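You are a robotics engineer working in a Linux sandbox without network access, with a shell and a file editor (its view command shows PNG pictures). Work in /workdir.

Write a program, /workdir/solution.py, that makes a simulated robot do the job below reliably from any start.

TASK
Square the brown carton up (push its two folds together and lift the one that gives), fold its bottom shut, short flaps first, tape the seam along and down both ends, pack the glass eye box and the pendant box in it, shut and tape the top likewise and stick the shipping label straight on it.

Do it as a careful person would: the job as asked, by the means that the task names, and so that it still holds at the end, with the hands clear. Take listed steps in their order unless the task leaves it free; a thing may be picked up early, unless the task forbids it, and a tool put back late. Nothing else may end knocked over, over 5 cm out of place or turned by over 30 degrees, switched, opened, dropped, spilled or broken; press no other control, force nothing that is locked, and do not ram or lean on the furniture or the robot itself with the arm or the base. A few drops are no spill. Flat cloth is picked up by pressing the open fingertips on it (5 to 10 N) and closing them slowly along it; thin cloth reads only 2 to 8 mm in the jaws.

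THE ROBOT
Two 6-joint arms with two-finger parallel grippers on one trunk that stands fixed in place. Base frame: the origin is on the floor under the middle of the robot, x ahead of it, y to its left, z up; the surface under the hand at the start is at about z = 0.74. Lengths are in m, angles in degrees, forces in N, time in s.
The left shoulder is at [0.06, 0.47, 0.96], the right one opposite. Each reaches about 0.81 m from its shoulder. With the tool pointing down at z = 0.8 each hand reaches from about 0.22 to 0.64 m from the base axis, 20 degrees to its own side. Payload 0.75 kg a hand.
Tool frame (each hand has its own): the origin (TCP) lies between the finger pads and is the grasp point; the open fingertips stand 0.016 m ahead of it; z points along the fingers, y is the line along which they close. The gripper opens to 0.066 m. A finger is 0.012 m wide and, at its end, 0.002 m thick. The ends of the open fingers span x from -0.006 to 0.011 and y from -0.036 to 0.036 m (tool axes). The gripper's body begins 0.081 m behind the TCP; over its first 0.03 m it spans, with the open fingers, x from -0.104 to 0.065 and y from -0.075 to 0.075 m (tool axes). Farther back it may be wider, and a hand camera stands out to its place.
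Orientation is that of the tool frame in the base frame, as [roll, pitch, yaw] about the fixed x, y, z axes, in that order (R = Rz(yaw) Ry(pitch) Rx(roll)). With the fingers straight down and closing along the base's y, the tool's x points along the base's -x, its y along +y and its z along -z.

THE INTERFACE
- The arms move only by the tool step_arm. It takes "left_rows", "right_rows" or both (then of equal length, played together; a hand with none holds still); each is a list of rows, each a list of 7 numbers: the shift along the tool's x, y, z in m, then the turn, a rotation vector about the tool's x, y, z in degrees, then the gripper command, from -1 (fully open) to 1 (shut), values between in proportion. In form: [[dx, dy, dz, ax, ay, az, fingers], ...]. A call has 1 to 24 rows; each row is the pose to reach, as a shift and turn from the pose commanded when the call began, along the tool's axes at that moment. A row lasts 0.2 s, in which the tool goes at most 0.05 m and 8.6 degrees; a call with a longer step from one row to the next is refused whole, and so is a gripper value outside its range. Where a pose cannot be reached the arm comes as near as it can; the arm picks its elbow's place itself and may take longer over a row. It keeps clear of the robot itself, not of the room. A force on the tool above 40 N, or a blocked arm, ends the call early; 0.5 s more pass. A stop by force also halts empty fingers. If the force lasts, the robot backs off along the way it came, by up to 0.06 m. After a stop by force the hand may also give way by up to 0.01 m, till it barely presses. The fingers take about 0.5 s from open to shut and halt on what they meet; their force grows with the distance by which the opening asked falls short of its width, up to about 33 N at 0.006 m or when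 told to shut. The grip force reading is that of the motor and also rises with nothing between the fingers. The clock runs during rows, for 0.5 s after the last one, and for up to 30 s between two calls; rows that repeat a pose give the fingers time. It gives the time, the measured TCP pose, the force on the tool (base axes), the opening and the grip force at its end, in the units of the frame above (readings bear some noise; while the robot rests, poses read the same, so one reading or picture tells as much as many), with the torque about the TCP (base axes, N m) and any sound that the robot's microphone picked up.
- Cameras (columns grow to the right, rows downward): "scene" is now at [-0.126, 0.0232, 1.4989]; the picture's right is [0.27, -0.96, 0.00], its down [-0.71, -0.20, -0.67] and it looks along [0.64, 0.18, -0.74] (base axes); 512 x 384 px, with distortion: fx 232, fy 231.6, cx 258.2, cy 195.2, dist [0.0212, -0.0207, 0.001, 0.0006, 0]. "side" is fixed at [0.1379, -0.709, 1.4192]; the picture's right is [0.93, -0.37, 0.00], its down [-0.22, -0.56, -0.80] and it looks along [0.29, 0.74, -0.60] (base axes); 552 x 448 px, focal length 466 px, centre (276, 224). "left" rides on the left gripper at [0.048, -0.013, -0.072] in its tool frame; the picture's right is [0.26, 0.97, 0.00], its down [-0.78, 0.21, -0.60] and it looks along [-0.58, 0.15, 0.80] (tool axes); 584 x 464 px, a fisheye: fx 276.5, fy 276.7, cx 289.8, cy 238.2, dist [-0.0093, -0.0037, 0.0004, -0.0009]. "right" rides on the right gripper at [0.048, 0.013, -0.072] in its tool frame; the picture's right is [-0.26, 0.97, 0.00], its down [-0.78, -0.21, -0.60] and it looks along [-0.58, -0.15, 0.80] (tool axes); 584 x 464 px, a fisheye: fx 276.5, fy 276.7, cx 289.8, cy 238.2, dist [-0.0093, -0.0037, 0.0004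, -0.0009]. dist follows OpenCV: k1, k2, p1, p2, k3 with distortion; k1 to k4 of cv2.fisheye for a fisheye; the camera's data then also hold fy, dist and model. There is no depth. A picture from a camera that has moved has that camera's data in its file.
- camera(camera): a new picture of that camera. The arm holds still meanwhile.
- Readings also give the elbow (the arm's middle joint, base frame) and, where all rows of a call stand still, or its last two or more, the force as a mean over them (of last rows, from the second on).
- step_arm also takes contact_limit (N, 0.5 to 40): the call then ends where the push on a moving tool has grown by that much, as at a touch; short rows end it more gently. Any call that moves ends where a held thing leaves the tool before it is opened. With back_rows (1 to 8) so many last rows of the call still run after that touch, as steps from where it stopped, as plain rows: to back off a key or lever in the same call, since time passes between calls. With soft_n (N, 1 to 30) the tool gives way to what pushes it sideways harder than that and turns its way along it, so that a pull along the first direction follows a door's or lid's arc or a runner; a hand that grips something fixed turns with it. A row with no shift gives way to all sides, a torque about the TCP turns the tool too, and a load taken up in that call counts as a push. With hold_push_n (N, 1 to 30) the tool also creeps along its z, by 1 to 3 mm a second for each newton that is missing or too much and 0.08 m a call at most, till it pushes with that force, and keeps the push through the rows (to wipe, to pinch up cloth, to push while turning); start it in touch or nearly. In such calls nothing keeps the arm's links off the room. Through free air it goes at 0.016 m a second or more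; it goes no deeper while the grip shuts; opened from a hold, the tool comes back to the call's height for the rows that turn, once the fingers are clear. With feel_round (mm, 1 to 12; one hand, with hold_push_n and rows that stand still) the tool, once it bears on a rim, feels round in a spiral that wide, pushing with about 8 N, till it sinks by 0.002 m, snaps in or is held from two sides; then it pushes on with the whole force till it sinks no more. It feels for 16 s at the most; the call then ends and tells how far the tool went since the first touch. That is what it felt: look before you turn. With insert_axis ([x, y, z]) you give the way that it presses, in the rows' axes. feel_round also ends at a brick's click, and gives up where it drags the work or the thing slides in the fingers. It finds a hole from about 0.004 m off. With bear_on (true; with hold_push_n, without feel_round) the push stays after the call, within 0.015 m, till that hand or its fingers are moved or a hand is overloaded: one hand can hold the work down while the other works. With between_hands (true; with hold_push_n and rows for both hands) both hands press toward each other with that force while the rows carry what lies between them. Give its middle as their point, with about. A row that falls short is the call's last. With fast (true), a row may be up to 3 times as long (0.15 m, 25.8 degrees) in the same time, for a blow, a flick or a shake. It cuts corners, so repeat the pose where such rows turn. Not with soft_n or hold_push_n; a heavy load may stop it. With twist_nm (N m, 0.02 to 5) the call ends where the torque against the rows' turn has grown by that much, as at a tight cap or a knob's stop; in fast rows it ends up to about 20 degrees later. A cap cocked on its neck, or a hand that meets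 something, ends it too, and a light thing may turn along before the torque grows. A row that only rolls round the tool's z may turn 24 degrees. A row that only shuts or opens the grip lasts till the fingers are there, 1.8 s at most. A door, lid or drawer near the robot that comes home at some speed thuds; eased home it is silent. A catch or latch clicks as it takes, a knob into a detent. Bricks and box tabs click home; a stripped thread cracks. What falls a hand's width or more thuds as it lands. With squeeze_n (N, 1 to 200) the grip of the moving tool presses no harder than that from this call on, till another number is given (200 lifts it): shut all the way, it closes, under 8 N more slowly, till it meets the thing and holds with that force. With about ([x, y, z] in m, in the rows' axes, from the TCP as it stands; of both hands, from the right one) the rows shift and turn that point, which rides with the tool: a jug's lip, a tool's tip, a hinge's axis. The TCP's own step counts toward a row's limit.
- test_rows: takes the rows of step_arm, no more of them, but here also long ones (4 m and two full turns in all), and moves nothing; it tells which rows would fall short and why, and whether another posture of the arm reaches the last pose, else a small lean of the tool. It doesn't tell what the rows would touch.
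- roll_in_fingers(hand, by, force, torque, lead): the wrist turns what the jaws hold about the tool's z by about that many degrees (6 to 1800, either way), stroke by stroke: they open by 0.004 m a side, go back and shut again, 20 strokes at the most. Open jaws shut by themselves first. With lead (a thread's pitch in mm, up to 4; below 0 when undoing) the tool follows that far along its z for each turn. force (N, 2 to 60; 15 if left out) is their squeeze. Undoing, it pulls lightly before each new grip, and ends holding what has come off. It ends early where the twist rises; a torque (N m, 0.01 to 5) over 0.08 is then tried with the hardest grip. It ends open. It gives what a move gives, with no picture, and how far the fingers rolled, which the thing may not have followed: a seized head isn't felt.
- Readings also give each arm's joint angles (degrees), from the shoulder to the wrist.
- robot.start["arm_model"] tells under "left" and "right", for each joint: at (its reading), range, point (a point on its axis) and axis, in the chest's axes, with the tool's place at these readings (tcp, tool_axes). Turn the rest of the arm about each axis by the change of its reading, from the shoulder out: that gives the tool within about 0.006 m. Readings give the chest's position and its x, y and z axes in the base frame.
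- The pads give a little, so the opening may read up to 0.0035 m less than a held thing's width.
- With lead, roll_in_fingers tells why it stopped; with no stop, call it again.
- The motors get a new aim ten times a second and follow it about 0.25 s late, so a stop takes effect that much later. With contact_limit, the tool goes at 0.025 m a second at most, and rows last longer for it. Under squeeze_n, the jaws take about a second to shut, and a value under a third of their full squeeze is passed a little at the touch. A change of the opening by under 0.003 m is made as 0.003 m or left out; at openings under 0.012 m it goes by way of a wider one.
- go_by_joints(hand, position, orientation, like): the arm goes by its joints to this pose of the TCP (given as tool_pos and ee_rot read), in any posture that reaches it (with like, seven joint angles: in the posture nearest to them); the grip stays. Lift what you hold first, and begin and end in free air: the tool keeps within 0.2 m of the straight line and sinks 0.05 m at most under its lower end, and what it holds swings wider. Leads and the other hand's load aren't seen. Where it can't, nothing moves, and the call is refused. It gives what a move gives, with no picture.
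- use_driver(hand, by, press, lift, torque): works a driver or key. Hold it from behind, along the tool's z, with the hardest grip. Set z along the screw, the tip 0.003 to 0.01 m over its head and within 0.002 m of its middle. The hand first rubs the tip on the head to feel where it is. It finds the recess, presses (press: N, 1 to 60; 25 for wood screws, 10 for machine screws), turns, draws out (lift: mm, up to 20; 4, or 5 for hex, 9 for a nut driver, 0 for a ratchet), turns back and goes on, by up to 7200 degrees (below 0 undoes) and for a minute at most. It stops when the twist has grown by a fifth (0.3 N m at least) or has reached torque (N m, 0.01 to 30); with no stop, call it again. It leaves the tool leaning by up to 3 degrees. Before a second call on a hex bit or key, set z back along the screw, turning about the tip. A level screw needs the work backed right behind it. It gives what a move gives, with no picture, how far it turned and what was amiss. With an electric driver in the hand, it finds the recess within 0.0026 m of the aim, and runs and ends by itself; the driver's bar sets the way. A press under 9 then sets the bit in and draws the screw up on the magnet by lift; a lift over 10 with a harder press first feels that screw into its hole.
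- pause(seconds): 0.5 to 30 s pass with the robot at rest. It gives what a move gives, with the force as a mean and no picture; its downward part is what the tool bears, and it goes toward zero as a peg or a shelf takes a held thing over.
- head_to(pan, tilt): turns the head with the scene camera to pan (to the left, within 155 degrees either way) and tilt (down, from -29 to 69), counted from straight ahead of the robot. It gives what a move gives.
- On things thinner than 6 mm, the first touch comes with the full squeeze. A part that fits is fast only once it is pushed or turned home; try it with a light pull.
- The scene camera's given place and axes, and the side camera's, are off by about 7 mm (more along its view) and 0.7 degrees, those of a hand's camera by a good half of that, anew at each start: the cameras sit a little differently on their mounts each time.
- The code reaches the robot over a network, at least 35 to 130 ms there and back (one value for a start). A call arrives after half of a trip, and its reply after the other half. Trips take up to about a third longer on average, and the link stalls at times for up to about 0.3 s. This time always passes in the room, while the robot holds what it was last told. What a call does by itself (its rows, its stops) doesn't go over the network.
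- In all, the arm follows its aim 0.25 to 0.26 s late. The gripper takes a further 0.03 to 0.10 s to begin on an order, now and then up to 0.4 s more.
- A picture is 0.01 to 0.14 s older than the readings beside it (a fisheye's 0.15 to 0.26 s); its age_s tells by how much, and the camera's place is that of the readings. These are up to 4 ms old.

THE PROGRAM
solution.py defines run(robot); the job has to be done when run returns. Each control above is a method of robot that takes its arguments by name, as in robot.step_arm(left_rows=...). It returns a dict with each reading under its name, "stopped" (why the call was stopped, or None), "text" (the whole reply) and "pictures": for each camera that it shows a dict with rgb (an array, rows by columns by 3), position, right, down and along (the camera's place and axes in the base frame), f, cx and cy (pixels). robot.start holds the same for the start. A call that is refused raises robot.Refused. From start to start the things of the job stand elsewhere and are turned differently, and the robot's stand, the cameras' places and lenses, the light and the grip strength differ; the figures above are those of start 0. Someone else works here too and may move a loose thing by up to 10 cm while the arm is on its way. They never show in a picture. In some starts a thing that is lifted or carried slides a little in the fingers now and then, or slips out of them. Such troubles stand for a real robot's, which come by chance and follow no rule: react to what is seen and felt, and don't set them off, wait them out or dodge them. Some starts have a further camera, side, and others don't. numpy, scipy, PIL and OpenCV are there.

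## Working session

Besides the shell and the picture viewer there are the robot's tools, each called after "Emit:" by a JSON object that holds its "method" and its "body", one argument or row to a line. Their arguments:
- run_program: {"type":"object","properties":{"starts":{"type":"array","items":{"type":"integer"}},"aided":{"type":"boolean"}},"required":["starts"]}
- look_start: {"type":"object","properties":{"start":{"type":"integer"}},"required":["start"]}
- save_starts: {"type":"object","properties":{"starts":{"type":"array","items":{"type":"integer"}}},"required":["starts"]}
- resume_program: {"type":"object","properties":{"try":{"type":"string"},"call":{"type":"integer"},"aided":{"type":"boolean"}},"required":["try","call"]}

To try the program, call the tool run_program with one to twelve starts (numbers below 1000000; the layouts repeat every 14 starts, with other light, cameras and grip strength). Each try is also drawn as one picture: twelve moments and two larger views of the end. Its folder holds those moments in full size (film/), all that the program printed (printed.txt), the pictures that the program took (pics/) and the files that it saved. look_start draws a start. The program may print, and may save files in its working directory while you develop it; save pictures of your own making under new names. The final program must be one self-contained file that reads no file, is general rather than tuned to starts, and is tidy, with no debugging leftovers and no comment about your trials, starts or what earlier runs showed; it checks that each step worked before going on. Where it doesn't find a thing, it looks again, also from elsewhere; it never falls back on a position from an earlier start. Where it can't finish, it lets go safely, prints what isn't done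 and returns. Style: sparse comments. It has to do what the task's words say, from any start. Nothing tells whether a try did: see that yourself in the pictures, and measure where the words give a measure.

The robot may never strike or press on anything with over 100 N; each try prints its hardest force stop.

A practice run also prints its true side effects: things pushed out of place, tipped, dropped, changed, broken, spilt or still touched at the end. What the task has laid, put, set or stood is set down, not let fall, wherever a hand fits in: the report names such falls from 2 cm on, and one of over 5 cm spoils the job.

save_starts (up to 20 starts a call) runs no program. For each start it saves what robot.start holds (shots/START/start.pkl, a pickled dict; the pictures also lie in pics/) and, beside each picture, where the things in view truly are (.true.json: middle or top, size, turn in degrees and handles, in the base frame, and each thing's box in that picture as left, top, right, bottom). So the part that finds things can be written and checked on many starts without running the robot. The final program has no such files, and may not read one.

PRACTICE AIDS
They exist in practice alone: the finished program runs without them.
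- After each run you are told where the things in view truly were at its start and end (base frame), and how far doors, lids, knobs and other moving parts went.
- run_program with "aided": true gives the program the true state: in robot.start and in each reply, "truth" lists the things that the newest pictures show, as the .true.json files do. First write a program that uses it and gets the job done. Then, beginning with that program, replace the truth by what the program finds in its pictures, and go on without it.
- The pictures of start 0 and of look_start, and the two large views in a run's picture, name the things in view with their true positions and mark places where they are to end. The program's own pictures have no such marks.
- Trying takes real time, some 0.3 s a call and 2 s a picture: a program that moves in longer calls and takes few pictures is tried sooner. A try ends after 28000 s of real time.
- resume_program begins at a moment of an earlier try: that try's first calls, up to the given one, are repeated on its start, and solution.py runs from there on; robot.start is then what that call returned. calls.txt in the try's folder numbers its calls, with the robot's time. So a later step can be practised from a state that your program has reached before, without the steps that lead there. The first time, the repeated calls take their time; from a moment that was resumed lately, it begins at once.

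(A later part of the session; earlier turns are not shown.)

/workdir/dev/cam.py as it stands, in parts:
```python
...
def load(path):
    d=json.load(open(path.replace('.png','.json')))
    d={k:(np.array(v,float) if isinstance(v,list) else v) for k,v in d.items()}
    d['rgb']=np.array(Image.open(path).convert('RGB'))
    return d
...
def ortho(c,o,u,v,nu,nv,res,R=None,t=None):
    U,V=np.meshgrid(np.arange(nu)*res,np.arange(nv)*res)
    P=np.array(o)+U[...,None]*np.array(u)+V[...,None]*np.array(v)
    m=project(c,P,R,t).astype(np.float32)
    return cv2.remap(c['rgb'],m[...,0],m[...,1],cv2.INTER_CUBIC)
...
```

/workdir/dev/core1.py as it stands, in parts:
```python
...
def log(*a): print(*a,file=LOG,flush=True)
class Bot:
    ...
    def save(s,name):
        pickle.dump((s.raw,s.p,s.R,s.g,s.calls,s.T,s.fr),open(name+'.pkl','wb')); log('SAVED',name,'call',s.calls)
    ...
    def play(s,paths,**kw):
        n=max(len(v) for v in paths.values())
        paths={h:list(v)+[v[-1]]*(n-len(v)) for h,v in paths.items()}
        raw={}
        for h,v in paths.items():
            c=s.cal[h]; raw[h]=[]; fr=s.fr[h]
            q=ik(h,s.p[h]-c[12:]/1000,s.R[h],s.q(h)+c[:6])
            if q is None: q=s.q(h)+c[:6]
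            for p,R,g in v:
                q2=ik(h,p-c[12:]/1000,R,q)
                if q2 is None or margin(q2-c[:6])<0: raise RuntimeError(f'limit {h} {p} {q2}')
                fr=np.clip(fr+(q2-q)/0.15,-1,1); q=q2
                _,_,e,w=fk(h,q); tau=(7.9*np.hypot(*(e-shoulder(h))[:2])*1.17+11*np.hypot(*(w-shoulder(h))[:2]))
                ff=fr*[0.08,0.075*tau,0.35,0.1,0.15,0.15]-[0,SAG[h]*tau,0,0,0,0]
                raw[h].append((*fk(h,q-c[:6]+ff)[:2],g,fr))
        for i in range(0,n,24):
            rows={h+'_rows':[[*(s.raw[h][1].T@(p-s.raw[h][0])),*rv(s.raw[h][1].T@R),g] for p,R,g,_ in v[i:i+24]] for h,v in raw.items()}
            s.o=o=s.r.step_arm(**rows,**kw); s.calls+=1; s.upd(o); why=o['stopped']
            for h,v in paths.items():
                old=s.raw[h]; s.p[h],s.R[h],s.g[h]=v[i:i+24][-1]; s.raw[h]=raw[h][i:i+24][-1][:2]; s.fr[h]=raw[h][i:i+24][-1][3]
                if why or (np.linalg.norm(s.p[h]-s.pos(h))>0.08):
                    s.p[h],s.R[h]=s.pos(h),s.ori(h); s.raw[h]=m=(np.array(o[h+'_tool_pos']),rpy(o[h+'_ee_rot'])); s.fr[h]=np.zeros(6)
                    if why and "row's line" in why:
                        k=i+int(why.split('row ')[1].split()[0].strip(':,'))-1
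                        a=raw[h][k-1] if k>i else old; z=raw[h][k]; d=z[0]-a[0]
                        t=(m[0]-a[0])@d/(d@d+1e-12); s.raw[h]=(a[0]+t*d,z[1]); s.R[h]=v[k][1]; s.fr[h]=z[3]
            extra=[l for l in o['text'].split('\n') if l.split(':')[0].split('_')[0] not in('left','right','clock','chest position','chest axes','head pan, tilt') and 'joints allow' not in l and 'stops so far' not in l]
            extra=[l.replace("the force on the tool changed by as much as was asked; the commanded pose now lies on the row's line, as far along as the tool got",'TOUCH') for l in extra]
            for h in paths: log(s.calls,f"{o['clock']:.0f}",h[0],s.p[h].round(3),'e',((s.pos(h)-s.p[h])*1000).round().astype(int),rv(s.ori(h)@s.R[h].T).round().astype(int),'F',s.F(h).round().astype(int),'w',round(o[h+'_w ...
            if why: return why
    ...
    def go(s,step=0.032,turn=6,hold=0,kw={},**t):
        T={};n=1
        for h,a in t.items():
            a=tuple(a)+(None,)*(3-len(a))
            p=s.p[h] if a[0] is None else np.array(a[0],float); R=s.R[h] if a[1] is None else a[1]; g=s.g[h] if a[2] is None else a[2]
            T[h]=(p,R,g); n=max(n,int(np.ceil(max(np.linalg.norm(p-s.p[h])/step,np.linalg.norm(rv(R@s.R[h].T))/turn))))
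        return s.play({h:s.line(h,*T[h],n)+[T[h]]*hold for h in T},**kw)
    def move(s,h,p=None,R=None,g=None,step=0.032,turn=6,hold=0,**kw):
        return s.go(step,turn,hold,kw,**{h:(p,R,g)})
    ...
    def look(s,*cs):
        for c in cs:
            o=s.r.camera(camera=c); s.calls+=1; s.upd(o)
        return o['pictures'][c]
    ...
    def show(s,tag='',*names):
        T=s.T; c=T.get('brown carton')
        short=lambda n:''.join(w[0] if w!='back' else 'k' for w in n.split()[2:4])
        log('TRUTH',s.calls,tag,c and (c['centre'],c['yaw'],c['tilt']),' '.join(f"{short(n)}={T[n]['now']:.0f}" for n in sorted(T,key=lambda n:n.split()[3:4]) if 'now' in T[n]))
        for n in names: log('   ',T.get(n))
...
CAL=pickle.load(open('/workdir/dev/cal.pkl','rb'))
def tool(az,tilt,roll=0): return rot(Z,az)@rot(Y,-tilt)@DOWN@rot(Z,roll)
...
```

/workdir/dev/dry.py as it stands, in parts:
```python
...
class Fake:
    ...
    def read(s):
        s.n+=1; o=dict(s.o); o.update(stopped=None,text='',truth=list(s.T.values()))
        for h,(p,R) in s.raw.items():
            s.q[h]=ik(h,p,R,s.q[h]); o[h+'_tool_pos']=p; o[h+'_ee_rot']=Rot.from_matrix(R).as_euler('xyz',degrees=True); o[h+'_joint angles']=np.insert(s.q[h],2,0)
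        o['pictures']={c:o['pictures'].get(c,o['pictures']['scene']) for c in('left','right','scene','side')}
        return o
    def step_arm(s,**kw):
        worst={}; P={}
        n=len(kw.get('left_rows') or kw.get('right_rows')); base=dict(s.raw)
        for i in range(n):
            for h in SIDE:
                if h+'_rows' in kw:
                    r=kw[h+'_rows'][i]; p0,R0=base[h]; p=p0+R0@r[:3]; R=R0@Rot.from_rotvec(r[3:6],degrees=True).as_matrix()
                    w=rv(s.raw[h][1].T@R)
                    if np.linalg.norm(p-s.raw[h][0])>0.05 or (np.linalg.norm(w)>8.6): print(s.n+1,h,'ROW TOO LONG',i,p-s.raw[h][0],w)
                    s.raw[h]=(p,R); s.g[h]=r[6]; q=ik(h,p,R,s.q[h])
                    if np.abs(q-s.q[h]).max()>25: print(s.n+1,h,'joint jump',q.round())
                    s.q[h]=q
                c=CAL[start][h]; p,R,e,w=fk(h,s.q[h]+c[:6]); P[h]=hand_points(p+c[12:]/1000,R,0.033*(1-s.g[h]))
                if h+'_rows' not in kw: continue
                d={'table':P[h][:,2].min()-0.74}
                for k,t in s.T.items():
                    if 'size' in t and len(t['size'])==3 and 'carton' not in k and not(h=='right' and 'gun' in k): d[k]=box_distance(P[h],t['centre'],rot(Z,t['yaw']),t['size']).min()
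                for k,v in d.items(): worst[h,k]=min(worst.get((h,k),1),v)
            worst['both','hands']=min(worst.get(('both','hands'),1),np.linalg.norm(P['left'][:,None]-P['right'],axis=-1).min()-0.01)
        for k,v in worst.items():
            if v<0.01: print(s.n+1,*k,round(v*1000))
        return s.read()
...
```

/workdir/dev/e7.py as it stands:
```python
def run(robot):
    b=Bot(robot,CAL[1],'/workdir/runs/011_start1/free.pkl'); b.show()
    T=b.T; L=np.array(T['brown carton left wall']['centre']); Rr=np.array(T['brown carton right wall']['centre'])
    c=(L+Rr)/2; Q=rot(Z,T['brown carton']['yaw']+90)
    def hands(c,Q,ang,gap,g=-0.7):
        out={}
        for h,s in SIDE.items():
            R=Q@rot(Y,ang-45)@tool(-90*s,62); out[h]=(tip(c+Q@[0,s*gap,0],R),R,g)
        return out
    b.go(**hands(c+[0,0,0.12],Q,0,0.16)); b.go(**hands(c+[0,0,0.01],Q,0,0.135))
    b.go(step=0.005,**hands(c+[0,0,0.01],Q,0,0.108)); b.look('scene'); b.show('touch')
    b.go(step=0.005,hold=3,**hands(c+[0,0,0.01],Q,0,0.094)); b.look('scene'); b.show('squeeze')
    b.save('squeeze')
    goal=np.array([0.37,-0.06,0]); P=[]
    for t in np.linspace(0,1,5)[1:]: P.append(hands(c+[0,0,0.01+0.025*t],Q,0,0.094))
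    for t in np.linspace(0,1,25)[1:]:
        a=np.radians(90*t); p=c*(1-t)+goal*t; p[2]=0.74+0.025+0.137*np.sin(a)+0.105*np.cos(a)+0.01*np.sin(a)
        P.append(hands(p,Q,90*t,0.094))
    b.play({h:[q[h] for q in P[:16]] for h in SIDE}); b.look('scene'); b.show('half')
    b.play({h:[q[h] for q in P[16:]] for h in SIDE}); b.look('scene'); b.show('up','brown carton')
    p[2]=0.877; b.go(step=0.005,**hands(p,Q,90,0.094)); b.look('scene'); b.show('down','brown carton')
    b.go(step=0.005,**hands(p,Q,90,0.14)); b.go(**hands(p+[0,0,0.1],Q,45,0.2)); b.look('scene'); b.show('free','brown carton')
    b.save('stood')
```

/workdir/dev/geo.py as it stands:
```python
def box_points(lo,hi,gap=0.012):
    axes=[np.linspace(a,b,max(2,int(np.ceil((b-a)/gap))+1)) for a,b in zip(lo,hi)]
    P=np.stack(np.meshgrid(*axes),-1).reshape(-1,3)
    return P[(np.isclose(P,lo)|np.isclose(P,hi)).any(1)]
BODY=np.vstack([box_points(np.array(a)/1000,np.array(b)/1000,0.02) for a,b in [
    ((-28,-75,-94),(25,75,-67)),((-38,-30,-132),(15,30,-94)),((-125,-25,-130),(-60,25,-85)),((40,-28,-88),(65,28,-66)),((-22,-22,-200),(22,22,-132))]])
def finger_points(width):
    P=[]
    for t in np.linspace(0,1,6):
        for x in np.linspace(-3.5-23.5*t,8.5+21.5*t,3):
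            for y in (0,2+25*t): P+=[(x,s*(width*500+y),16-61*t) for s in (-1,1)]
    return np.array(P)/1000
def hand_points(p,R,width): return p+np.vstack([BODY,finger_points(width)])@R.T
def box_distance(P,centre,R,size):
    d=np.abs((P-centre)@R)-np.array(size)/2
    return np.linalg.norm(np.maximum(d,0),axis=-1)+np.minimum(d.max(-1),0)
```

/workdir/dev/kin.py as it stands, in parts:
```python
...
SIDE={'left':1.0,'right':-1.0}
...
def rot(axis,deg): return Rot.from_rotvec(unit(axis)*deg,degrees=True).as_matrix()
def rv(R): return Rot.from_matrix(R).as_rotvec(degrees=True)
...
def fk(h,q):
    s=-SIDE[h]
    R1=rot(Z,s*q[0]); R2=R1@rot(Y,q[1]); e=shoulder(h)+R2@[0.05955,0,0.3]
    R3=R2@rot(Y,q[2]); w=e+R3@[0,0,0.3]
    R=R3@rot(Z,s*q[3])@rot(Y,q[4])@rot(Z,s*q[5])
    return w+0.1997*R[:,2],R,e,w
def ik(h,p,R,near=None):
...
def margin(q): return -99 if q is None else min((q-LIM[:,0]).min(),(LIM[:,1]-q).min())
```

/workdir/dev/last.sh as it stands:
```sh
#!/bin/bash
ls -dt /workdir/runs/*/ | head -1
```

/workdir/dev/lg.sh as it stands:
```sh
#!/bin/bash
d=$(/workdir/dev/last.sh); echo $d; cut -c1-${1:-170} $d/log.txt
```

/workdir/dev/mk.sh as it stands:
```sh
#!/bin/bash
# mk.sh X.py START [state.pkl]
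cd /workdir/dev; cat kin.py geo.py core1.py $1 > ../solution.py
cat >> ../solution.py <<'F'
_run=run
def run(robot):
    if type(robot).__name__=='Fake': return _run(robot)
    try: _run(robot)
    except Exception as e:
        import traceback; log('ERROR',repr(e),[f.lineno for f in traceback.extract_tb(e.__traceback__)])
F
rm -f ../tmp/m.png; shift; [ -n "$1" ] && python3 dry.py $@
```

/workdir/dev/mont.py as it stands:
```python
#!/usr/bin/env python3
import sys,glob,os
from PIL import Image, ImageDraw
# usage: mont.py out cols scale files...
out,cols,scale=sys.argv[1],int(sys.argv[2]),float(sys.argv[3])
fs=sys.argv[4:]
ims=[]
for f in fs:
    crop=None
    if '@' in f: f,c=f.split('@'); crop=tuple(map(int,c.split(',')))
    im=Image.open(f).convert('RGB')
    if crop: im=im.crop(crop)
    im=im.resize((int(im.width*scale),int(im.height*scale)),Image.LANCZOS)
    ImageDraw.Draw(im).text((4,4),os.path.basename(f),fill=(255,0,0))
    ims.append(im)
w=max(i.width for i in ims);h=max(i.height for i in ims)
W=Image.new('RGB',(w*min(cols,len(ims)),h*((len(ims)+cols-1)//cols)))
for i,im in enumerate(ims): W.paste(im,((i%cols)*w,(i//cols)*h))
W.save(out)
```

```bash
cd /workdir; cat >> dev/core1.py <<'E'
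def jgo(b,hold=0,**t):
    Q={};n=1
    for h,(p,R,g) in t.items():
        c=b.cal[h]; off=c[12:]/1000; q0=ik(h,b.p[h]-off,b.R[h],b.q(h)+c[:6]); q=ik(h,np.array(p)-off,R)
        if q is None: raise RuntimeError(f'unreachable {h} {p}')
        f=q*[1,1,1,1,-1,1]; f[[3,5]]=(f[[3,5]]+360)%360-180
        q=min((q,f),key=lambda q:np.abs(q[[3,5]]).sum()+1000*(margin(q)<3)); Q[h]=(q0,q,g,off)
        S=[fk(h,q0+(q-q0)*u)[:2] for u in np.linspace(0,1,11)]
        n=max(n,int(np.abs(q-q0).max()/9)+1,*[int(10*max(np.linalg.norm(a[0]-c[0])/0.035,np.linalg.norm(rv(a[1].T@c[1]))/6.5))+1 for a,c in zip(S,S[1:])])
    return b.play({h:[(fk(h,q0+(q-q0)*u)[0]+off,fk(h,q0+(q-q0)*u)[1],g) for u in [*np.arange(1,n+1)/n,*[1]*hold]] for h,(q0,q,g,off) in Q.items()})
E
sed -i 's/b.go(\*\*hands(c+\[0,0,0.12\],Q,0,0.16))/jgo(b,**hands(c+[0,0,0.12],Q,0,0.16)); log(b.q("left"),b.q("right"))/' dev/e7.py; dev/mk.sh e7.py 1 011_start1/free.pkl; grep -v TRUTH tmp/dry/log.txt | head -3 | cut -c1-150
```

```text
dry ok
55 0 l [0.382 0.154 0.961] e [-2  0  4] [0 0 0] F [0 0 0] w 66.1 
55 0 r [ 0.394 -0.192  0.961] e [-2 -1  1] [0 0 0] F [0 0 0] w 66.1 
[ 30.9038   5.5036 132.5747 -62.4581 -40.1122 -10.5384] [ 16.78     6.0194 132.0016 -69.2122 -51.4248  -2.9416]
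```

Emit:
{"method": "resume_program", "body": {
  "try": "011_start1",
  "call": 54,
  "aided": true
}}

```text
start 1: the program ran to its end; ended at 209 s after 16 calls; force stops 0; side effects: none; picture: runs/022_start1/film.png
truly, at the start (base frame, m): brown carton middle [0.39, -0.009, 0.742], turned -88.0 degrees; glass eye box middle [0.313, 0.257, 0.765], turned 107.0 degrees; brown carton inside top [0.352, -0.01, 0.836], turned -88.0 degrees; pendant box middle [0.423, 0.271, 0.76], turned -88.0 degrees; shipping label middle [0.579, 0.175, 0.815], turned -74.0 degrees; brown carton left bottom flap middle [0.303, 0.001, 0.749], turned to 0.0 degrees (shut 90.0, open 0.0); brown carton front bottom flap middle [0.299, -0.012, 0.742], turned to 0.0 degrees (shut 90.0, open 0.0); brown carton left wall middle [0.389, 0.004, 0.749], turned to 2.0 degrees (shut 90.0, open 0.0); brown carton back bottom flap middle [0.306, -0.197, 0.752], turned to 0.0 degrees (shut 90.0, open 0.0); brown carton back wall middle [0.396, -0.193, 0.752], turned to 178.0 degrees (shut 90.0, open 0.0); brown carton left top flap middle [0.475, 0.007, 0.749], turned to 0.0 degrees (shut 90.0, open 0.0); brown carton front top flap middle [0.48, -0.005, 0.742], turned to 0.0 degrees (shut 90.0, open 0.0); brown carton back top flap middle [0.486, -0.19, 0.752], turned to 0.0 degrees (shut 90.0, open 0.0); label feeder middle [0.604, 0.182, 0.777], turned -74.0 degrees
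truly, at the end (base frame, m): brown carton middle [0.372, 0.098, 0.742], turned -86.0 degrees; glass eye box middle [0.313, 0.258, 0.765], turned 106.0 degrees; brown carton inside top [0.335, 0.095, 0.836], turned -86.0 degrees; pendant box middle [0.423, 0.272, 0.76], turned -88.0 degrees; shipping label middle [0.579, 0.175, 0.815], turned -74.0 degrees; brown carton left wall middle [0.37, 0.131, 0.802], turned to 37.8 degrees (shut 90.0, open 0.0); brown carton left bottom flap middle [0.284, 0.124, 0.802], turned to -0.0 degrees (shut 90.0, open 0.0); brown carton left top flap middle [0.456, 0.137, 0.801], turned to 0.7 degrees (shut 90.0, open 0.0); brown carton back wall middle [0.384, -0.048, 0.859], turned to 142.2 degrees (shut 90.0, open 0.0); brown carton back bottom flap middle [0.294, -0.055, 0.859], turned to 0.1 degrees (shut 90.0, open 0.0); brown carton back top flap middle [0.473, -0.041, 0.859], turned to 0.1 degrees (shut 90.0, open 0.0); brown carton front bottom flap middle [0.283, 0.091, 0.742], turned to 0.3 degrees (shut 90.0, open 0.0); brown carton right wall middle [0.386, -0.081, 0.799], turned to 37.8 degrees (shut 90.0, open 0.0); brown carton front top flap middle [0.462, 0.104, 0.742], turned to 0.0 degrees (shut 90.0, open 0.0); brown carton right bottom flap middle [0.3, -0.088, 0.799], turned to 0.0 degrees (shut 90.0, open 0.0); brown carton right top flap middle [0.472, -0.075, 0.799], turned to -0.0 degrees (shut 90.0, open 0.0)
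truly, parts that move: brown carton left bottom flap turns from 90 (shut) to 0 (open) degrees: 0 at the start, 0 to 0 on the way, -0 at the end; brown carton front bottom flap turns from 90 (shut) to 0 (open) degrees: 0 at the start, 0 to 0.5 on the way, 0.3 at the end; brown carton left wall turns from 90 (shut) to 0 (open) degrees: 2 at the start, 2 to 129.4 on the way, 37.8 at the end; brown carton back bottom flap turns from 90 (shut) to 0 (open) degrees: 0 at the start, 0 to 0.1 on the way, 0.1 at the end; brown carton back wall turns from 90 (shut) to 0 (open) degrees: 178 at the start, 50.6 to 178 on the way, 142.2 at the end; brown carton left top flap turns from 90 (shut) to 0 (open) degrees: 0 at the start, 0 to 0.7 on the way, 0.7 at the end; brown carton front top flap turns from 90 (shut) to 0 (open) degrees: 0 at the start, 0 to 0 on the way, 0 at the end; brown carton back top flap turns from 90 (shut) to 0 (open) degrees: 0 at the start, 0 to 0.1 on the way, 0.1 at the end
```

```bash
cd /workdir; d=$(dev/last.sh); dev/lg.sh;  python3 dev/mont.py tmp/m.png 3 1.3 $(ls $d/pics/0*_scene.png | tail -n 6 | sed 's/$/@140,110,440,330/')
```

```text
/workdir/runs/022_start1/
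TRUTH 54  ([0.394, 0.0, 0.742], -88.0, 0) lb=-0 fb=0 kb=0 rb=0 lt=1 ft=0 kt=0 rt=0 lw=78 kw=102 rw=78
55 182 l [0.471 0.29  0.881] e [0 0 0] [0 0 0] F [ 4 -2 -2] w 55.9 left hand out of reach, approached as far as the arm can: row 12 (row 12: the arm can't take that pose 
55 182 r [ 0.539 -0.252  0.984] e [0 0 0] [0 0 0] F [4 2 0] w 55.9 left hand out of reach, approached as far as the arm can: row 12 (row 12: the arm can't take that pose 
[ 24.8   9.8 127.4   8.4   0.9 -72.9] [ 22.5   8.5 112.8 -22.    2.  -34.7]
56 183 l [0.47  0.289 0.881] e [0 0 0] [0 0 0] F [ 4 -2 -1] w 55.9 left hand out of reach, approached as far as the arm can: row 1 (row 1: the arm can't take that pose fr
56 183 r [ 0.519 -0.242  0.97 ] e [0 0 0] [0 0 0] F [ 4  2 -1] w 55.9 left hand out of reach, approached as far as the arm can: row 1 (row 1: the arm can't take that pose
57 189 l [0.421 0.182 0.864] e [-1  0  9] [ 0 -1  0] F [0 1 1] w 55.9
57 189 r [ 0.447 -0.184  0.902] e [0 0 7] [ 0 -1  0] F [2 0 2] w 55.9
58 193 l [0.384 0.102 0.851] e [1 3 9] [ 0 -1  0] F [-2  4  3] w 55.9
58 193 r [ 0.392 -0.14   0.851] e [ 3 -2  7] [ 0 -1  0] F [-2 -2  2] w 55.9
TRUTH 59 touch ([0.404, -0.002, 0.742], -81.0, 0) lb=-0 fb=0 kb=0 rb=0 lt=1 ft=0 kt=0 rt=0 lw=82 kw=98 rw=82
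60 195 l [0.384 0.088 0.851] e [1 2 9] [ 0 -1  0] F [-1  3  2] w 55.9
60 195 r [ 0.392 -0.126  0.851] e [ 4 -4  6] [ 1 -1  0] F [-1 -2  2] w 55.9
TRUTH 61 squeeze ([0.409, -0.002, 0.778], -77.0, 20) lb=-0 fb=0 kb=0 rb=0 lt=1 ft=0 kt=0 rt=0 lw=58 kw=122 rw=58
SAVED squeeze call 61
62 199 l [0.379 0.067 0.953] e [-5  2  8] [ 0 -1  0] F [-4  3  0] w 55.9
62 199 r [ 0.386 -0.146  0.953] e [-2 -1  6] [ 0 -1  1] F [-3 -2  0] w 55.9
TRUTH 63 half ([0.384, 0.018, 0.742], -87.0, 0) lb=-0 fb=0 kb=0 rb=0 lt=1 ft=0 kt=0 rt=-0 lw=73 kw=107 rw=73
64 202 l [0.373 0.047 0.919] e [-2  0 11] [-1 -1 -1] F [-4  2  1] w 55.9
64 202 r [ 0.381 -0.167  0.919] e [ 0 -1  7] [ 0 -1  0] F [-3 -1  1] w 55.9
TRUTH 65 up ([0.375, 0.058, 0.742], -86.0, 0) lb=-0 fb=0 kb=0 rb=0 lt=1 ft=0 kt=0 rt=-0 lw=55 kw=125 rw=55
    {'name': 'brown carton', 'centre': [0.375, 0.058, 0.742], 'size': [0.21, 0.086, 0.004], 'yaw': -86.0, 'tilt': 0, 'foot_top_z': [0.74, 0.743]}
66 204 l [0.373 0.047 0.884] e [ 0  0 12] [-1 -2  0] F [0 0 3] w 55.9
66 204 r [ 0.381 -0.167  0.884] e [ 0 -1  7] [0 0 0] F [-1  0  2] w 55.9
TRUTH 67 down ([0.373, 0.094, 0.742], -86.0, 0) lb=-0 fb=0 kb=0 rb=0 lt=1 ft=0 kt=0 rt=-0 lw=39 kw=141 rw=39
    {'name': 'brown carton', 'centre': [0.373, 0.094, 0.742], 'size': [0.21, 0.086, 0.004], 'yaw': -86.0, 'tilt': 0, 'foot_top_z': [0.74, 0.743]}
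68 207 l [0.372 0.093 0.884] e [-1 -1  6] [ 0 -1  0] F [ 4 -3 -3] w 55.9
68 207 r [ 0.382 -0.213  0.884] e [0 1 3] [0 0 0] F [ 3  1 -2] w 55.9
69 209 l [0.363 0.153 0.987] e [-4  0  5] [ 0 -1 -1] F [ 4 -2 -1] w 55.9
69 209 r [ 0.377 -0.273  0.987] e [-2 -1  3] [0 0 1] F [4 0 0] w 55.9
TRUTH 70 free ([0.372, 0.098, 0.742], -86.0, 0) lb=-0 fb=0 kb=0 rb=0 lt=1 ft=0 kt=0 rt=-0 lw=38 kw=142 rw=38
    {'name': 'brown carton', 'centre': [0.372, 0.098, 0.742], 'size': [0.21, 0.086, 0.004], 'yaw': -86.0, 'tilt': 0, 'foot_top_z': [0.74, 0.743]}
SAVED stood call 70
```

View /workdir/tmp/m.png

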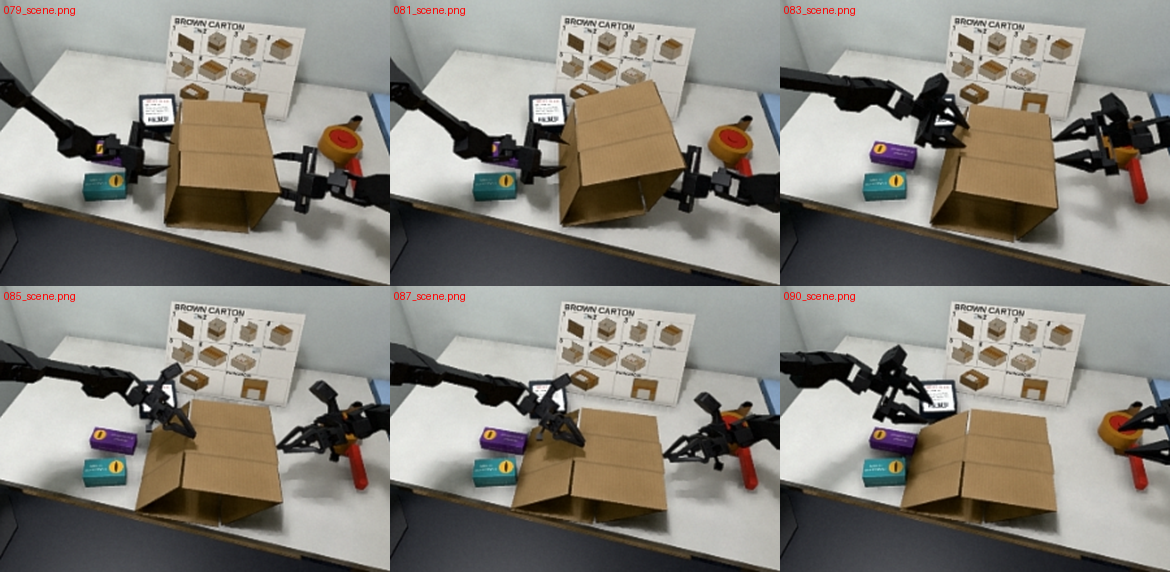

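```bash
cd /workdir
python3 - <<'E'
s=open('/workdir/dev/core1.py').read()
s=s.replace("q=min((q,f),key=lambda q:np.abs(q[[3,5]]).sum()+1000*(margin(q)<3))","q=q if q[4]>0 else f")
s=s.replace("""            for h in paths: log(s.calls""","""            extra=[l[:60] for l in extra]
            for h in paths: log(s.calls""")
open('/workdir/dev/core1.py','w').write(s)
s=open('/workdir/dev/dry.py').read()
s=s.replace("s.q[h]=q\n","s.q[h]=q\n                    worst[h,'j6']=min(worst.get((h,'j6'),1),q[4]/1000)\n")
open('/workdir/dev/dry.py','w').write(s)
E
cat > dev/e7.py <<'E'
def run(robot):
    b=Bot(robot,CAL[1],'/workdir/runs/011_start1/free.pkl'); b.show()
    T=b.T; L=np.array(T['brown carton left wall']['centre']); Rr=np.array(T['brown carton right wall']['centre'])
    c=(L+Rr)/2; yaw=T['brown carton']['yaw']+90
    def hands(c,yaw,ang,g,back=0,lean=0):
        out={}; Q=rot(Z,yaw)@rot(Y,ang)
        for h,s in SIDE.items():
            R=Q@rot(X,lean)@tool(0,78); out[h]=(c+Q@rot(X,lean)@[-0.112,0,0.02]+Q@[0,s*0.1068,0]-back*R[:,2],R,g)
        return out
    jgo(b,**hands(c+[0,0,0.14],yaw,0,-0.6,0.07,12)); log(b.q("left"),b.q("right"))
    b.go(**hands(c,yaw,0,-0.6,0.06,12)); b.go(step=0.01,**hands(c,yaw,0,-0.6,0,12)); b.look('scene'); b.show('touch')
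    b.go(hold=4,**hands(c,yaw,0,1,0,12)); b.look('scene'); b.show('pinch')
    c=c+[0,0.019,0.003]; b.go(step=0.005,turn=2,**hands(c,yaw,0,1)); b.look('scene'); b.show('square')
    b.save('pinch')
    goal=np.array([0.40,-0.07,0]); P=[]
    for t in np.linspace(0,1,5)[1:]: P.append(hands(c+[0,0,0.025*t],yaw,0,1))
    for t in np.linspace(0,1,25)[1:]:
        a=np.radians(90*t); p=c*(1-t)+goal*t; p[2]=0.74+0.025+0.137*np.sin(a)+0.095*np.cos(a)
        P.append(hands(p,yaw+(45-yaw)*t**2,90*t,1))
    b.play({h:[q[h] for q in P] for h in SIDE}); b.look('scene'); b.show('up','brown carton'); log(b.q("left"),b.q("right"))
    p[2]=0.875; b.go(step=0.005,**hands(p,45,90,1)); b.look('scene'); b.show('down','brown carton')
    b.save('down')
    b.go(hold=3,**hands(p,45,90,-0.6)); b.go(**hands(p,45,90,-0.6,0.05)); b.look('scene'); b.show('free','brown carton')
    b.save('stood')
E
dev/mk.sh e7.py 1 011_start1/free.pkl; grep '^\[' tmp/dry/log.txt
```

```text
SAVED pinch call 63
DRY FAIL RuntimeError('limit right [ 0.48   -0.1387  1.021 ] None') [213, 206] <FrameSummary file <string>, line 88 in play>
[ 96.4358  21.7536 101.6403 -77.8326  93.6144 113.5997] [ 93.9066   5.0272 127.6662 -74.5174  82.7268 145.9867]
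```

```bash
cd /workdir; cat > tmp/g.py <<'E'
import sys; sys.path.insert(0,'dev')
from cam import *
out=[]
for s in range(14):
    c=load(f'shots/{s}/pics/000_scene.png'); res=0.004
    im=ortho(c,[0.8,0.6,0.74],[0,-1,0],[-1,0,0],300,190,res).copy()
    for x in np.arange(0.1,0.8,0.1):
        for y in np.arange(-0.5,0.6,0.1): cv2.circle(im,(int((0.6-y)/res),int((0.8-x)/res)),1,(255,255,0) if abs(y)<.01 or abs(x-.3)<.01 else (0,160,255),-1)
    cv2.putText(im,str(s),(3,14),0,0.5,(255,0,0)); out.append(im)
out+=[out[0]*0]*2
Image.fromarray(np.vstack([np.hstack(out[i:i+4]) for i in range(0,16,4)])).save('tmp/m.png')
E
python3 tmp/g.py
```

```text
(no output)
```

View /workdir/tmp/m.png

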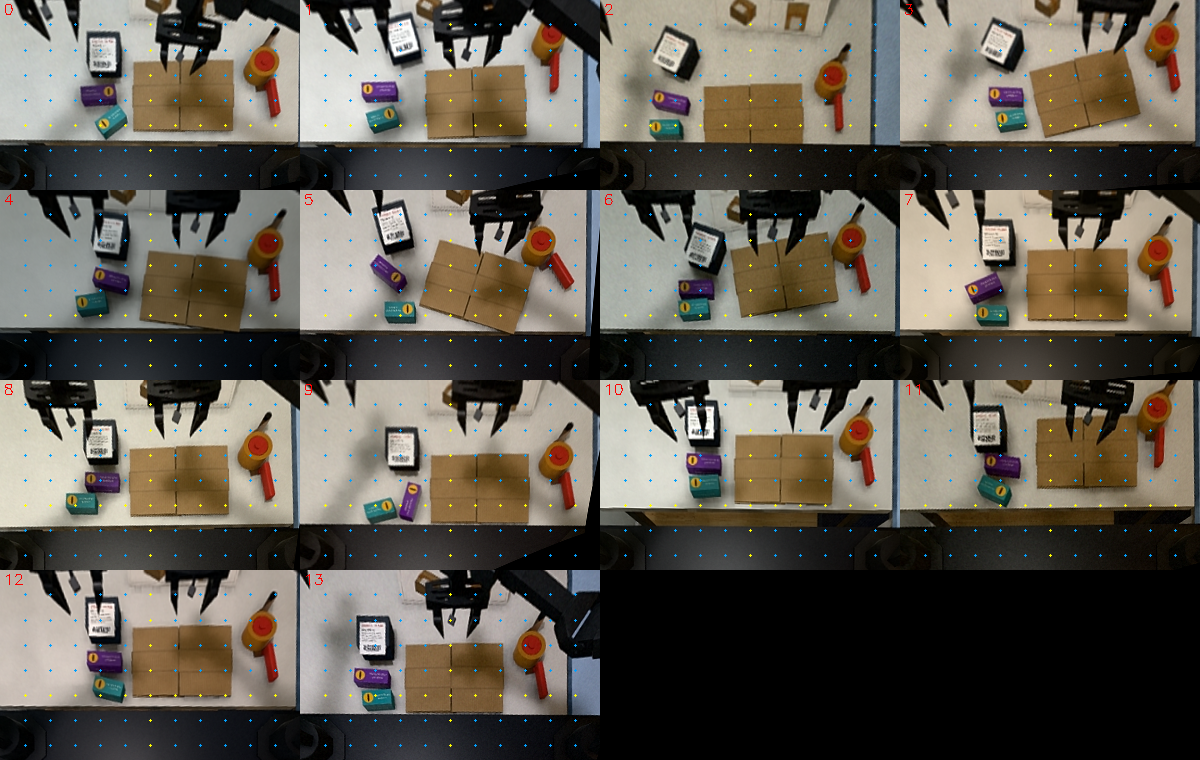

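```bash
cd /workdir
cat > dev/e7.py <<'E'
def run(robot):
    b=Bot(robot,CAL[1],'/workdir/runs/011_start1/free.pkl'); b.show()
    T=b.T; L=np.array(T['brown carton left wall']['centre']); Rr=np.array(T['brown carton right wall']['centre'])
    c=(L+Rr)/2; yaw=T['brown carton']['yaw']+90
    def hands(c,yaw,ang,g,back=0,lean=0,bend=0,tilt=(80,80),up=0.03):
        out={}; Q=rot(Z,yaw)@rot(Y,ang)
        for (h,s),t in zip(SIDE.items(),tilt):
            F=Q@rot(X,lean); B=F@rot(Z,-s*bend); R=B@tool(0,t); out[h]=(c+F@[-0.039,0,up]+B@[-0.07,0,0]+Q@[0,s*0.1068,0]-back*R[:,2],R,g)
        return out
    jgo(b,**hands(c+[0,0,0.14],yaw,0,-0.6,0.07,12)); log(b.q("left"),b.q("right"))
    b.go(**hands(c,yaw,0,-0.6,0.06,12)); b.go(step=0.01,**hands(c,yaw,0,-0.6,0,12)); b.look('scene'); b.show('touch')
    b.go(hold=4,**hands(c,yaw,0,1,0,12)); b.look('scene'); b.show('pinch')
    c=c+[0,0.019,0.003]; b.go(step=0.005,turn=2,**hands(c,yaw,0,1)); b.look('scene'); b.show('square')
    b.save('pinch')
    goal=np.array([0.39,-0.07,0]); P=[]
    for t in np.linspace(0,1,5)[1:]: P.append(hands(c+[0,0,0.025*t],yaw,0,1))
    for t in np.linspace(0,1,25)[1:]:
        a=np.radians(90*t); p=c*(1-t)+goal*t; p[2]=0.74+0.02+0.137*np.sin(a)+0.095*np.cos(a)
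        P.append(hands(p,yaw,90*t,1,bend=35*min(1,1.5*t)))
    b.play({h:[q[h] for q in P] for h in SIDE}); b.look('scene'); b.show('up','brown carton'); log(b.q("left"),b.q("right"))
    p[2]=0.875; b.go(step=0.005,**hands(p,yaw,90,1,bend=35)); b.look('scene'); b.show('down','brown carton')
    b.save('down')
    b.go(hold=3,**hands(p,yaw,90,-0.6,bend=25)); b.go(**hands(p,yaw,90,-0.6,0,bend=25,tilt=(100,125),up=0)); b.look('scene'); b.show('free','brown carton')
    b.go(hold=4,**hands(p,yaw,90,1,0,bend=15,tilt=(100,125),up=0))
    b.play({h:[hands(p+[0.02*t,0,0.008],yaw+(50-yaw)*t,90,1,0,bend=15,tilt=(100,125),up=0)[h] for t in np.linspace(0,1,20)] for h in SIDE})
    p=p+[0.02,0,0]
    b.go(hold=3,**hands(p,50,90,1,0,bend=0,tilt=(100,125),up=0)); b.go(hold=3,**hands(p,50,90,-0.6,0,bend=0,tilt=(100,125),up=0)); b.look('scene'); b.show('yawed','brown carton')
    b.save('stood')
E
dev/mk.sh e7.py 1 011_start1/free.pkl; grep '^\[' tmp/dry/log.txt
```

```text
dry ok
[ 96.269   21.6761 101.5995 -79.7765  94.2826 113.3833] [ 93.6868   4.8899 127.6683 -75.8281  84.2061 145.9602]
[36.6243 25.4429 73.6994 32.9628 71.8385 26.0582] [16.7913 16.538  88.2453 43.4252 78.7731  6.6826]
```

Emit:
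{"method": "resume_program", "body": {
  "try": "011_start1",
  "call": 54,
  "aided": true
}}

```text
start 1: the program ran to its end; ended at 200 s after 11 calls; force stops 0; side effects: none; picture: runs/023_start1/film.png
truly, at the start (base frame, m): brown carton middle [0.39, -0.009, 0.742], turned -88.0 degrees; glass eye box middle [0.313, 0.257, 0.765], turned 107.0 degrees; brown carton inside top [0.352, -0.01, 0.836], turned -88.0 degrees; pendant box middle [0.423, 0.271, 0.76], turned -88.0 degrees; shipping label middle [0.579, 0.175, 0.815], turned -74.0 degrees; brown carton left bottom flap middle [0.303, 0.001, 0.749], turned to 0.0 degrees (shut 90.0, open 0.0); brown carton front bottom flap middle [0.299, -0.012, 0.742], turned to 0.0 degrees (shut 90.0, open 0.0); brown carton left wall middle [0.389, 0.004, 0.749], turned to 2.0 degrees (shut 90.0, open 0.0); brown carton back bottom flap middle [0.306, -0.197, 0.752], turned to 0.0 degrees (shut 90.0, open 0.0); brown carton back wall middle [0.396, -0.193, 0.752], turned to 178.0 degrees (shut 90.0, open 0.0); brown carton left top flap middle [0.475, 0.007, 0.749], turned to 0.0 degrees (shut 90.0, open 0.0); brown carton front top flap middle [0.48, -0.005, 0.742], turned to 0.0 degrees (shut 90.0, open 0.0); brown carton back top flap middle [0.486, -0.19, 0.752], turned to 0.0 degrees (shut 90.0, open 0.0); label feeder middle [0.604, 0.182, 0.777], turned -74.0 degrees
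truly, at the end (base frame, m): brown carton middle [0.394, 0.0, 0.742], turned -88.0 degrees; glass eye box middle [0.313, 0.257, 0.765], turned 107.0 degrees; pendant box middle [0.423, 0.271, 0.76], turned -88.0 degrees; shipping label middle [0.579, 0.175, 0.815], turned -74.0 degrees; brown carton back bottom flap middle [0.306, -0.041, 0.926], turned to 0.0 degrees (shut 90.0, open 0.0); brown carton back wall middle [0.396, -0.038, 0.926], turned to 102.0 degrees (shut 90.0, open 0.0); brown carton left bottom flap middle [0.305, 0.085, 0.835], turned to -0.0 degrees (shut 90.0, open 0.0); brown carton back top flap middle [0.486, -0.035, 0.926], turned to 0.0 degrees (shut 90.0, open 0.0); brown carton left wall middle [0.391, 0.088, 0.835], turned to 78.0 degrees (shut 90.0, open 0.0); brown carton right bottom flap middle [0.312, -0.128, 0.834], turned to 0.0 degrees (shut 90.0, open 0.0); brown carton right wall middle [0.399, -0.126, 0.834], turned to 78.0 degrees (shut 90.0, open 0.0); brown carton left top flap middle [0.477, 0.09, 0.834], turned to 0.7 degrees (shut 90.0, open 0.0); brown carton right top flap middle [0.485, -0.123, 0.834], turned to 0.0 degrees (shut 90.0, open 0.0); brown carton front bottom flap middle [0.304, -0.003, 0.742], turned to 0.4 degrees (shut 90.0, open 0.0); brown carton front top flap middle [0.484, 0.004, 0.742], turned to 0.0 degrees (shut 90.0, open 0.0); red tape gun middle [0.58, -0.384, 0.769], turned -1.0 degrees
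truly, parts that move: brown carton left bottom flap turns from 90 (shut) to 0 (open) degrees: 0 at the start, 0 to 0 on the way, -0 at the end; brown carton front bottom flap turns from 90 (shut) to 0 (open) degrees: 0 at the start, 0 to 0.4 on the way, 0.4 at the end; brown carton left wall turns from 90 (shut) to 0 (open) degrees: 2 at the start, 2 to 78 on the way, 78 at the end; brown carton back bottom flap turns from 90 (shut) to 0 (open) degrees: 0 at the start, 0 to 0 on the way, 0 at the end; brown carton back wall turns from 90 (shut) to 0 (open) degrees: 178 at the start, 102 to 178 on the way, 102 at the end; brown carton left top flap turns from 90 (shut) to 0 (open) degrees: 0 at the start, 0 to 0.7 on the way, 0.7 at the end; brown carton front top flap turns from 90 (shut) to 0 (open) degrees: 0 at the start, 0 to 0 on the way, 0 at the end; brown carton back top flap turns from 90 (shut) to 0 (open) degrees: 0 at the start, 0 to 0 on the way, 0 at the end
```

```bash
cd /workdir; d=$(dev/last.sh); dev/lg.sh 130;  python3 dev/mont.py tmp/m.png 3 1.3 $(ls $d/pics/0*_scene.png | tail -n 6 | sed 's/$/@140,110,440,330/')
```

```text
/workdir/runs/023_start1/
TRUTH 54  ([0.394, 0.0, 0.742], -88.0, 0) lb=-0 fb=0 kb=0 rb=0 lt=1 ft=0 kt=0 rt=0 lw=78 kw=102 rw=78
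55 184 l [0.252 0.22  0.858] e [1 4 2] [0 1 1] F [-2  3  0] w 52.8
55 184 r [ 0.292 -0.203  0.958] e [ 1 -3 -2] [0 0 0] F [2 4 0] w 52.8
56 189 l [0.214 0.073 1.016] e [5 5 0] [0 1 1] F [ 1  4 -1] w 52.8
56 189 r [ 0.221 -0.141  1.016] e [ 2 -3 -1] [0 0 0] F [ 0  4 -2] w 52.8
[ 95.5  21.1 102.6 -78.9  93.7 112.6] [ 93.4   5.4 127.8 -75.9  84.3 146.5]
57 190 l [0.224 0.073 0.874] e [4 3 5] [0 1 1] F [-1  4  6] w 52.8 right hand out of reach, approached as far as the arm can: r
57 190 r [ 0.231 -0.14   0.874] e [ 2 -2 10] [0 0 0] F [-1 -2  2] w 52.8 right hand out of reach, approached as far as the arm can
58 191 l [0.283 0.078 0.864] e [-55  -2  15] [0 1 0] F [-1  3  5] w 52.8 left hand out of reach, approached as far as the arm can:
58 191 r [ 0.29  -0.136  0.864] e [-53  -6  20] [0 0 0] F [-1 -2  2] w 52.8 left hand out of reach, approached as far as the arm c
TRUTH 59 touch ([0.394, 0.0, 0.742], -88.0, 0) lb=-0 fb=0 kb=0 rb=0 lt=1 ft=0 kt=0 rt=0 lw=78 kw=102 rw=78
60 193 l [0.283 0.078 0.864] e [-55  -2  15] [0 1 0] F [0 3 6] w 0.0
60 193 r [ 0.29  -0.136  0.864] e [-52  -6  18] [1 0 0] F [ 0 -2  2] w 0.0
TRUTH 61 pinch ([0.394, 0.0, 0.742], -88.0, 0) lb=-0 fb=0 kb=0 rb=0 lt=1 ft=0 kt=0 rt=0 lw=78 kw=102 rw=78
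62 194 l [0.282 0.103 0.868] e [-55 -25  12] [9 1 0] F [-2 -5  0] w 0.0 right hand out of reach, approached as far as the arm can:
62 194 r [ 0.29  -0.111  0.868] e [-52 -31  14] [12  0  0] F [0 0 1] w 0.0 right hand out of reach, approached as far as the arm c
TRUTH 63 square ([0.394, 0.0, 0.742], -88.0, 0) lb=-0 fb=0 kb=0 rb=0 lt=1 ft=0 kt=0 rt=0 lw=78 kw=102 rw=78
SAVED pinch call 63
64 200 l [0.39  0.089 1.018] e [-56 -40   8] [10  1  0] F [-3  4 -2] w 0.0
64 200 r [ 0.335 -0.269  1.017] e [0 0 0] [0 0 0] F [-3  1 -2] w 0.0
ERROR Refused('row 1 steps farther than a row can; nothing moved') [218, 206, 95, 67, 53]
```

View /workdir/tmp/m.png

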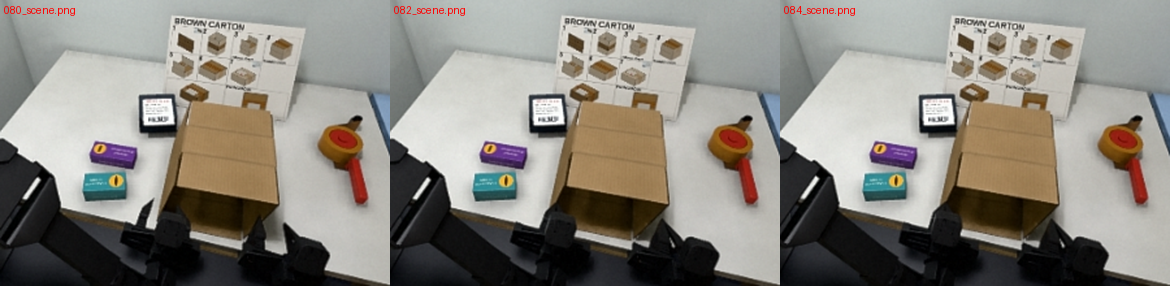

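```bash
cd /workdir; tail -12 runs/023_start1/calls.txt | cut -c1-300; cat > dev/e8.py <<'E'
def run(robot):
    b=Bot(robot,CAL[1])
    def test(h,p,R,show=False):
        p0,R0=b.raw[h]; rows=[[*(R0.T@(np.array(q)-p0)),*rv(R0.T@Rq),-0.6] for q,Rq in [([*p[:2],1.05],R),(p,R)]]
        t=robot.test_rows(**{h+'_rows':rows})
        return t
    log(test('right',[0.23,-0.14,0.86],tool(0,80)))
    log(test('right',[0.30,-0.14,0.96],tool(0,80)))
    log(test('right',[0.15,-0.14,0.80],tool(0,0)))
E
dev/mk.sh e8.py
```

```text
53 178.6 s pause
54 178.6 s camera
55 184.1 s step_arm
56 188.8 s step_arm
57 190.4 s step_arm
58 191.2 s step_arm
59 191.3 s camera
60 193.3 s step_arm
61 193.4 s camera
62 194.2 s step_arm
63 194.5 s camera
64 200.0 s step_arm
```

Emit:
{"method": "run_program", "body": {
  "starts": [1],
  "aided": true
}}

```text
start 1: the program ran to its end; ended at 0 s after 3 calls; force stops 0; side effects: none; picture: runs/024_start1/film.png
truly, at the start (base frame, m): brown carton middle [0.39, -0.009, 0.742], turned -88.0 degrees; glass eye box middle [0.313, 0.257, 0.765], turned 107.0 degrees; brown carton inside top [0.352, -0.01, 0.836], turned -88.0 degrees; pendant box middle [0.423, 0.271, 0.76], turned -88.0 degrees; shipping label middle [0.579, 0.175, 0.815], turned -74.0 degrees; brown carton left bottom flap middle [0.303, 0.001, 0.749], turned to 0.0 degrees (shut 90.0, open 0.0); brown carton front bottom flap middle [0.299, -0.012, 0.742], turned to 0.0 degrees (shut 90.0, open 0.0); brown carton left wall middle [0.389, 0.004, 0.749], turned to 2.0 degrees (shut 90.0, open 0.0); brown carton back bottom flap middle [0.306, -0.197, 0.752], turned to 0.0 degrees (shut 90.0, open 0.0); brown carton back wall middle [0.396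, -0.193, 0.752], turned to 178.0 degrees (shut 90.0, open 0.0); brown carton left top flap middle [0.475, 0.007, 0.749], turned to 0.0 degrees (shut 90.0, open 0.0); brown carton front top flap middle [0.48, -0.005, 0.742], turned to 0.0 degrees (shut 90.0, open 0.0); brown carton back top flap middle [0.486, -0.19, 0.752], turned to 0.0 degrees (shut 90.0, open 0.0); label feeder middle [0.604, 0.182, 0.777], turned -74.0 degrees
truly, at the end (base frame, m): brown carton middle [0.39, -0.009, 0.742], turned -88.0 degrees; glass eye box middle [0.313, 0.257, 0.765], turned 107.0 degrees; brown carton inside top [0.352, -0.01, 0.836], turned -88.0 degrees; pendant box middle [0.423, 0.271, 0.76], turned -88.0 degrees; shipping label middle [0.579, 0.175, 0.815], turned -74.0 degrees; brown carton left bottom flap middle [0.303, 0.001, 0.749], turned to 0.0 degrees (shut 90.0, open 0.0); brown carton front bottom flap middle [0.299, -0.012, 0.742], turned to 0.0 degrees (shut 90.0, open 0.0); brown carton left wall middle [0.389, 0.004, 0.749], turned to 2.0 degrees (shut 90.0, open 0.0); brown carton back bottom flap middle [0.306, -0.197, 0.752], turned to 0.0 degrees (shut 90.0, open 0.0); brown carton back wall middle [0.396, -0.193, 0.752], turned to 178.0 degrees (shut 90.0, open 0.0); brown carton left top flap middle [0.475, 0.007, 0.749], turned to 0.0 degrees (shut 90.0, open 0.0); brown carton front top flap middle [0.48, -0.005, 0.742], turned to 0.0 degrees (shut 90.0, open 0.0); brown carton back top flap middle [0.486, -0.19, 0.752], turned to 0.0 degrees (shut 90.0, open 0.0); label feeder middle [0.604, 0.182, 0.777], turned -74.0 degrees
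truly, parts that move: brown carton left bottom flap turns from 90 (shut) to 0 (open) degrees: 0 at the start, 0 to 0 on the way, 0 at the end; brown carton front bottom flap turns from 90 (shut) to 0 (open) degrees: 0 at the start, 0 to 0 on the way, 0 at the end; brown carton left wall turns from 90 (shut) to 0 (open) degrees: 2 at the start, 2 to 2 on the way, 2 at the end; brown carton back bottom flap turns from 90 (shut) to 0 (open) degrees: 0 at the start, 0 to 0 on the way, 0 at the end; brown carton back wall turns from 90 (shut) to 0 (open) degrees: 178 at the start, 178 to 178 on the way, 178 at the end; brown carton left top flap turns from 90 (shut) to 0 (open) degrees: 0 at the start, 0 to 0 on the way, 0 at the end; brown carton front top flap turns from 90 (shut) to 0 (open) degrees: 0 at the start, 0 to 0 on the way, 0 at the end; brown carton back top flap turns from 90 (shut) to 0 (open) degrees: 0 at the start, 0 to 0 on the way, 0 at the end
```

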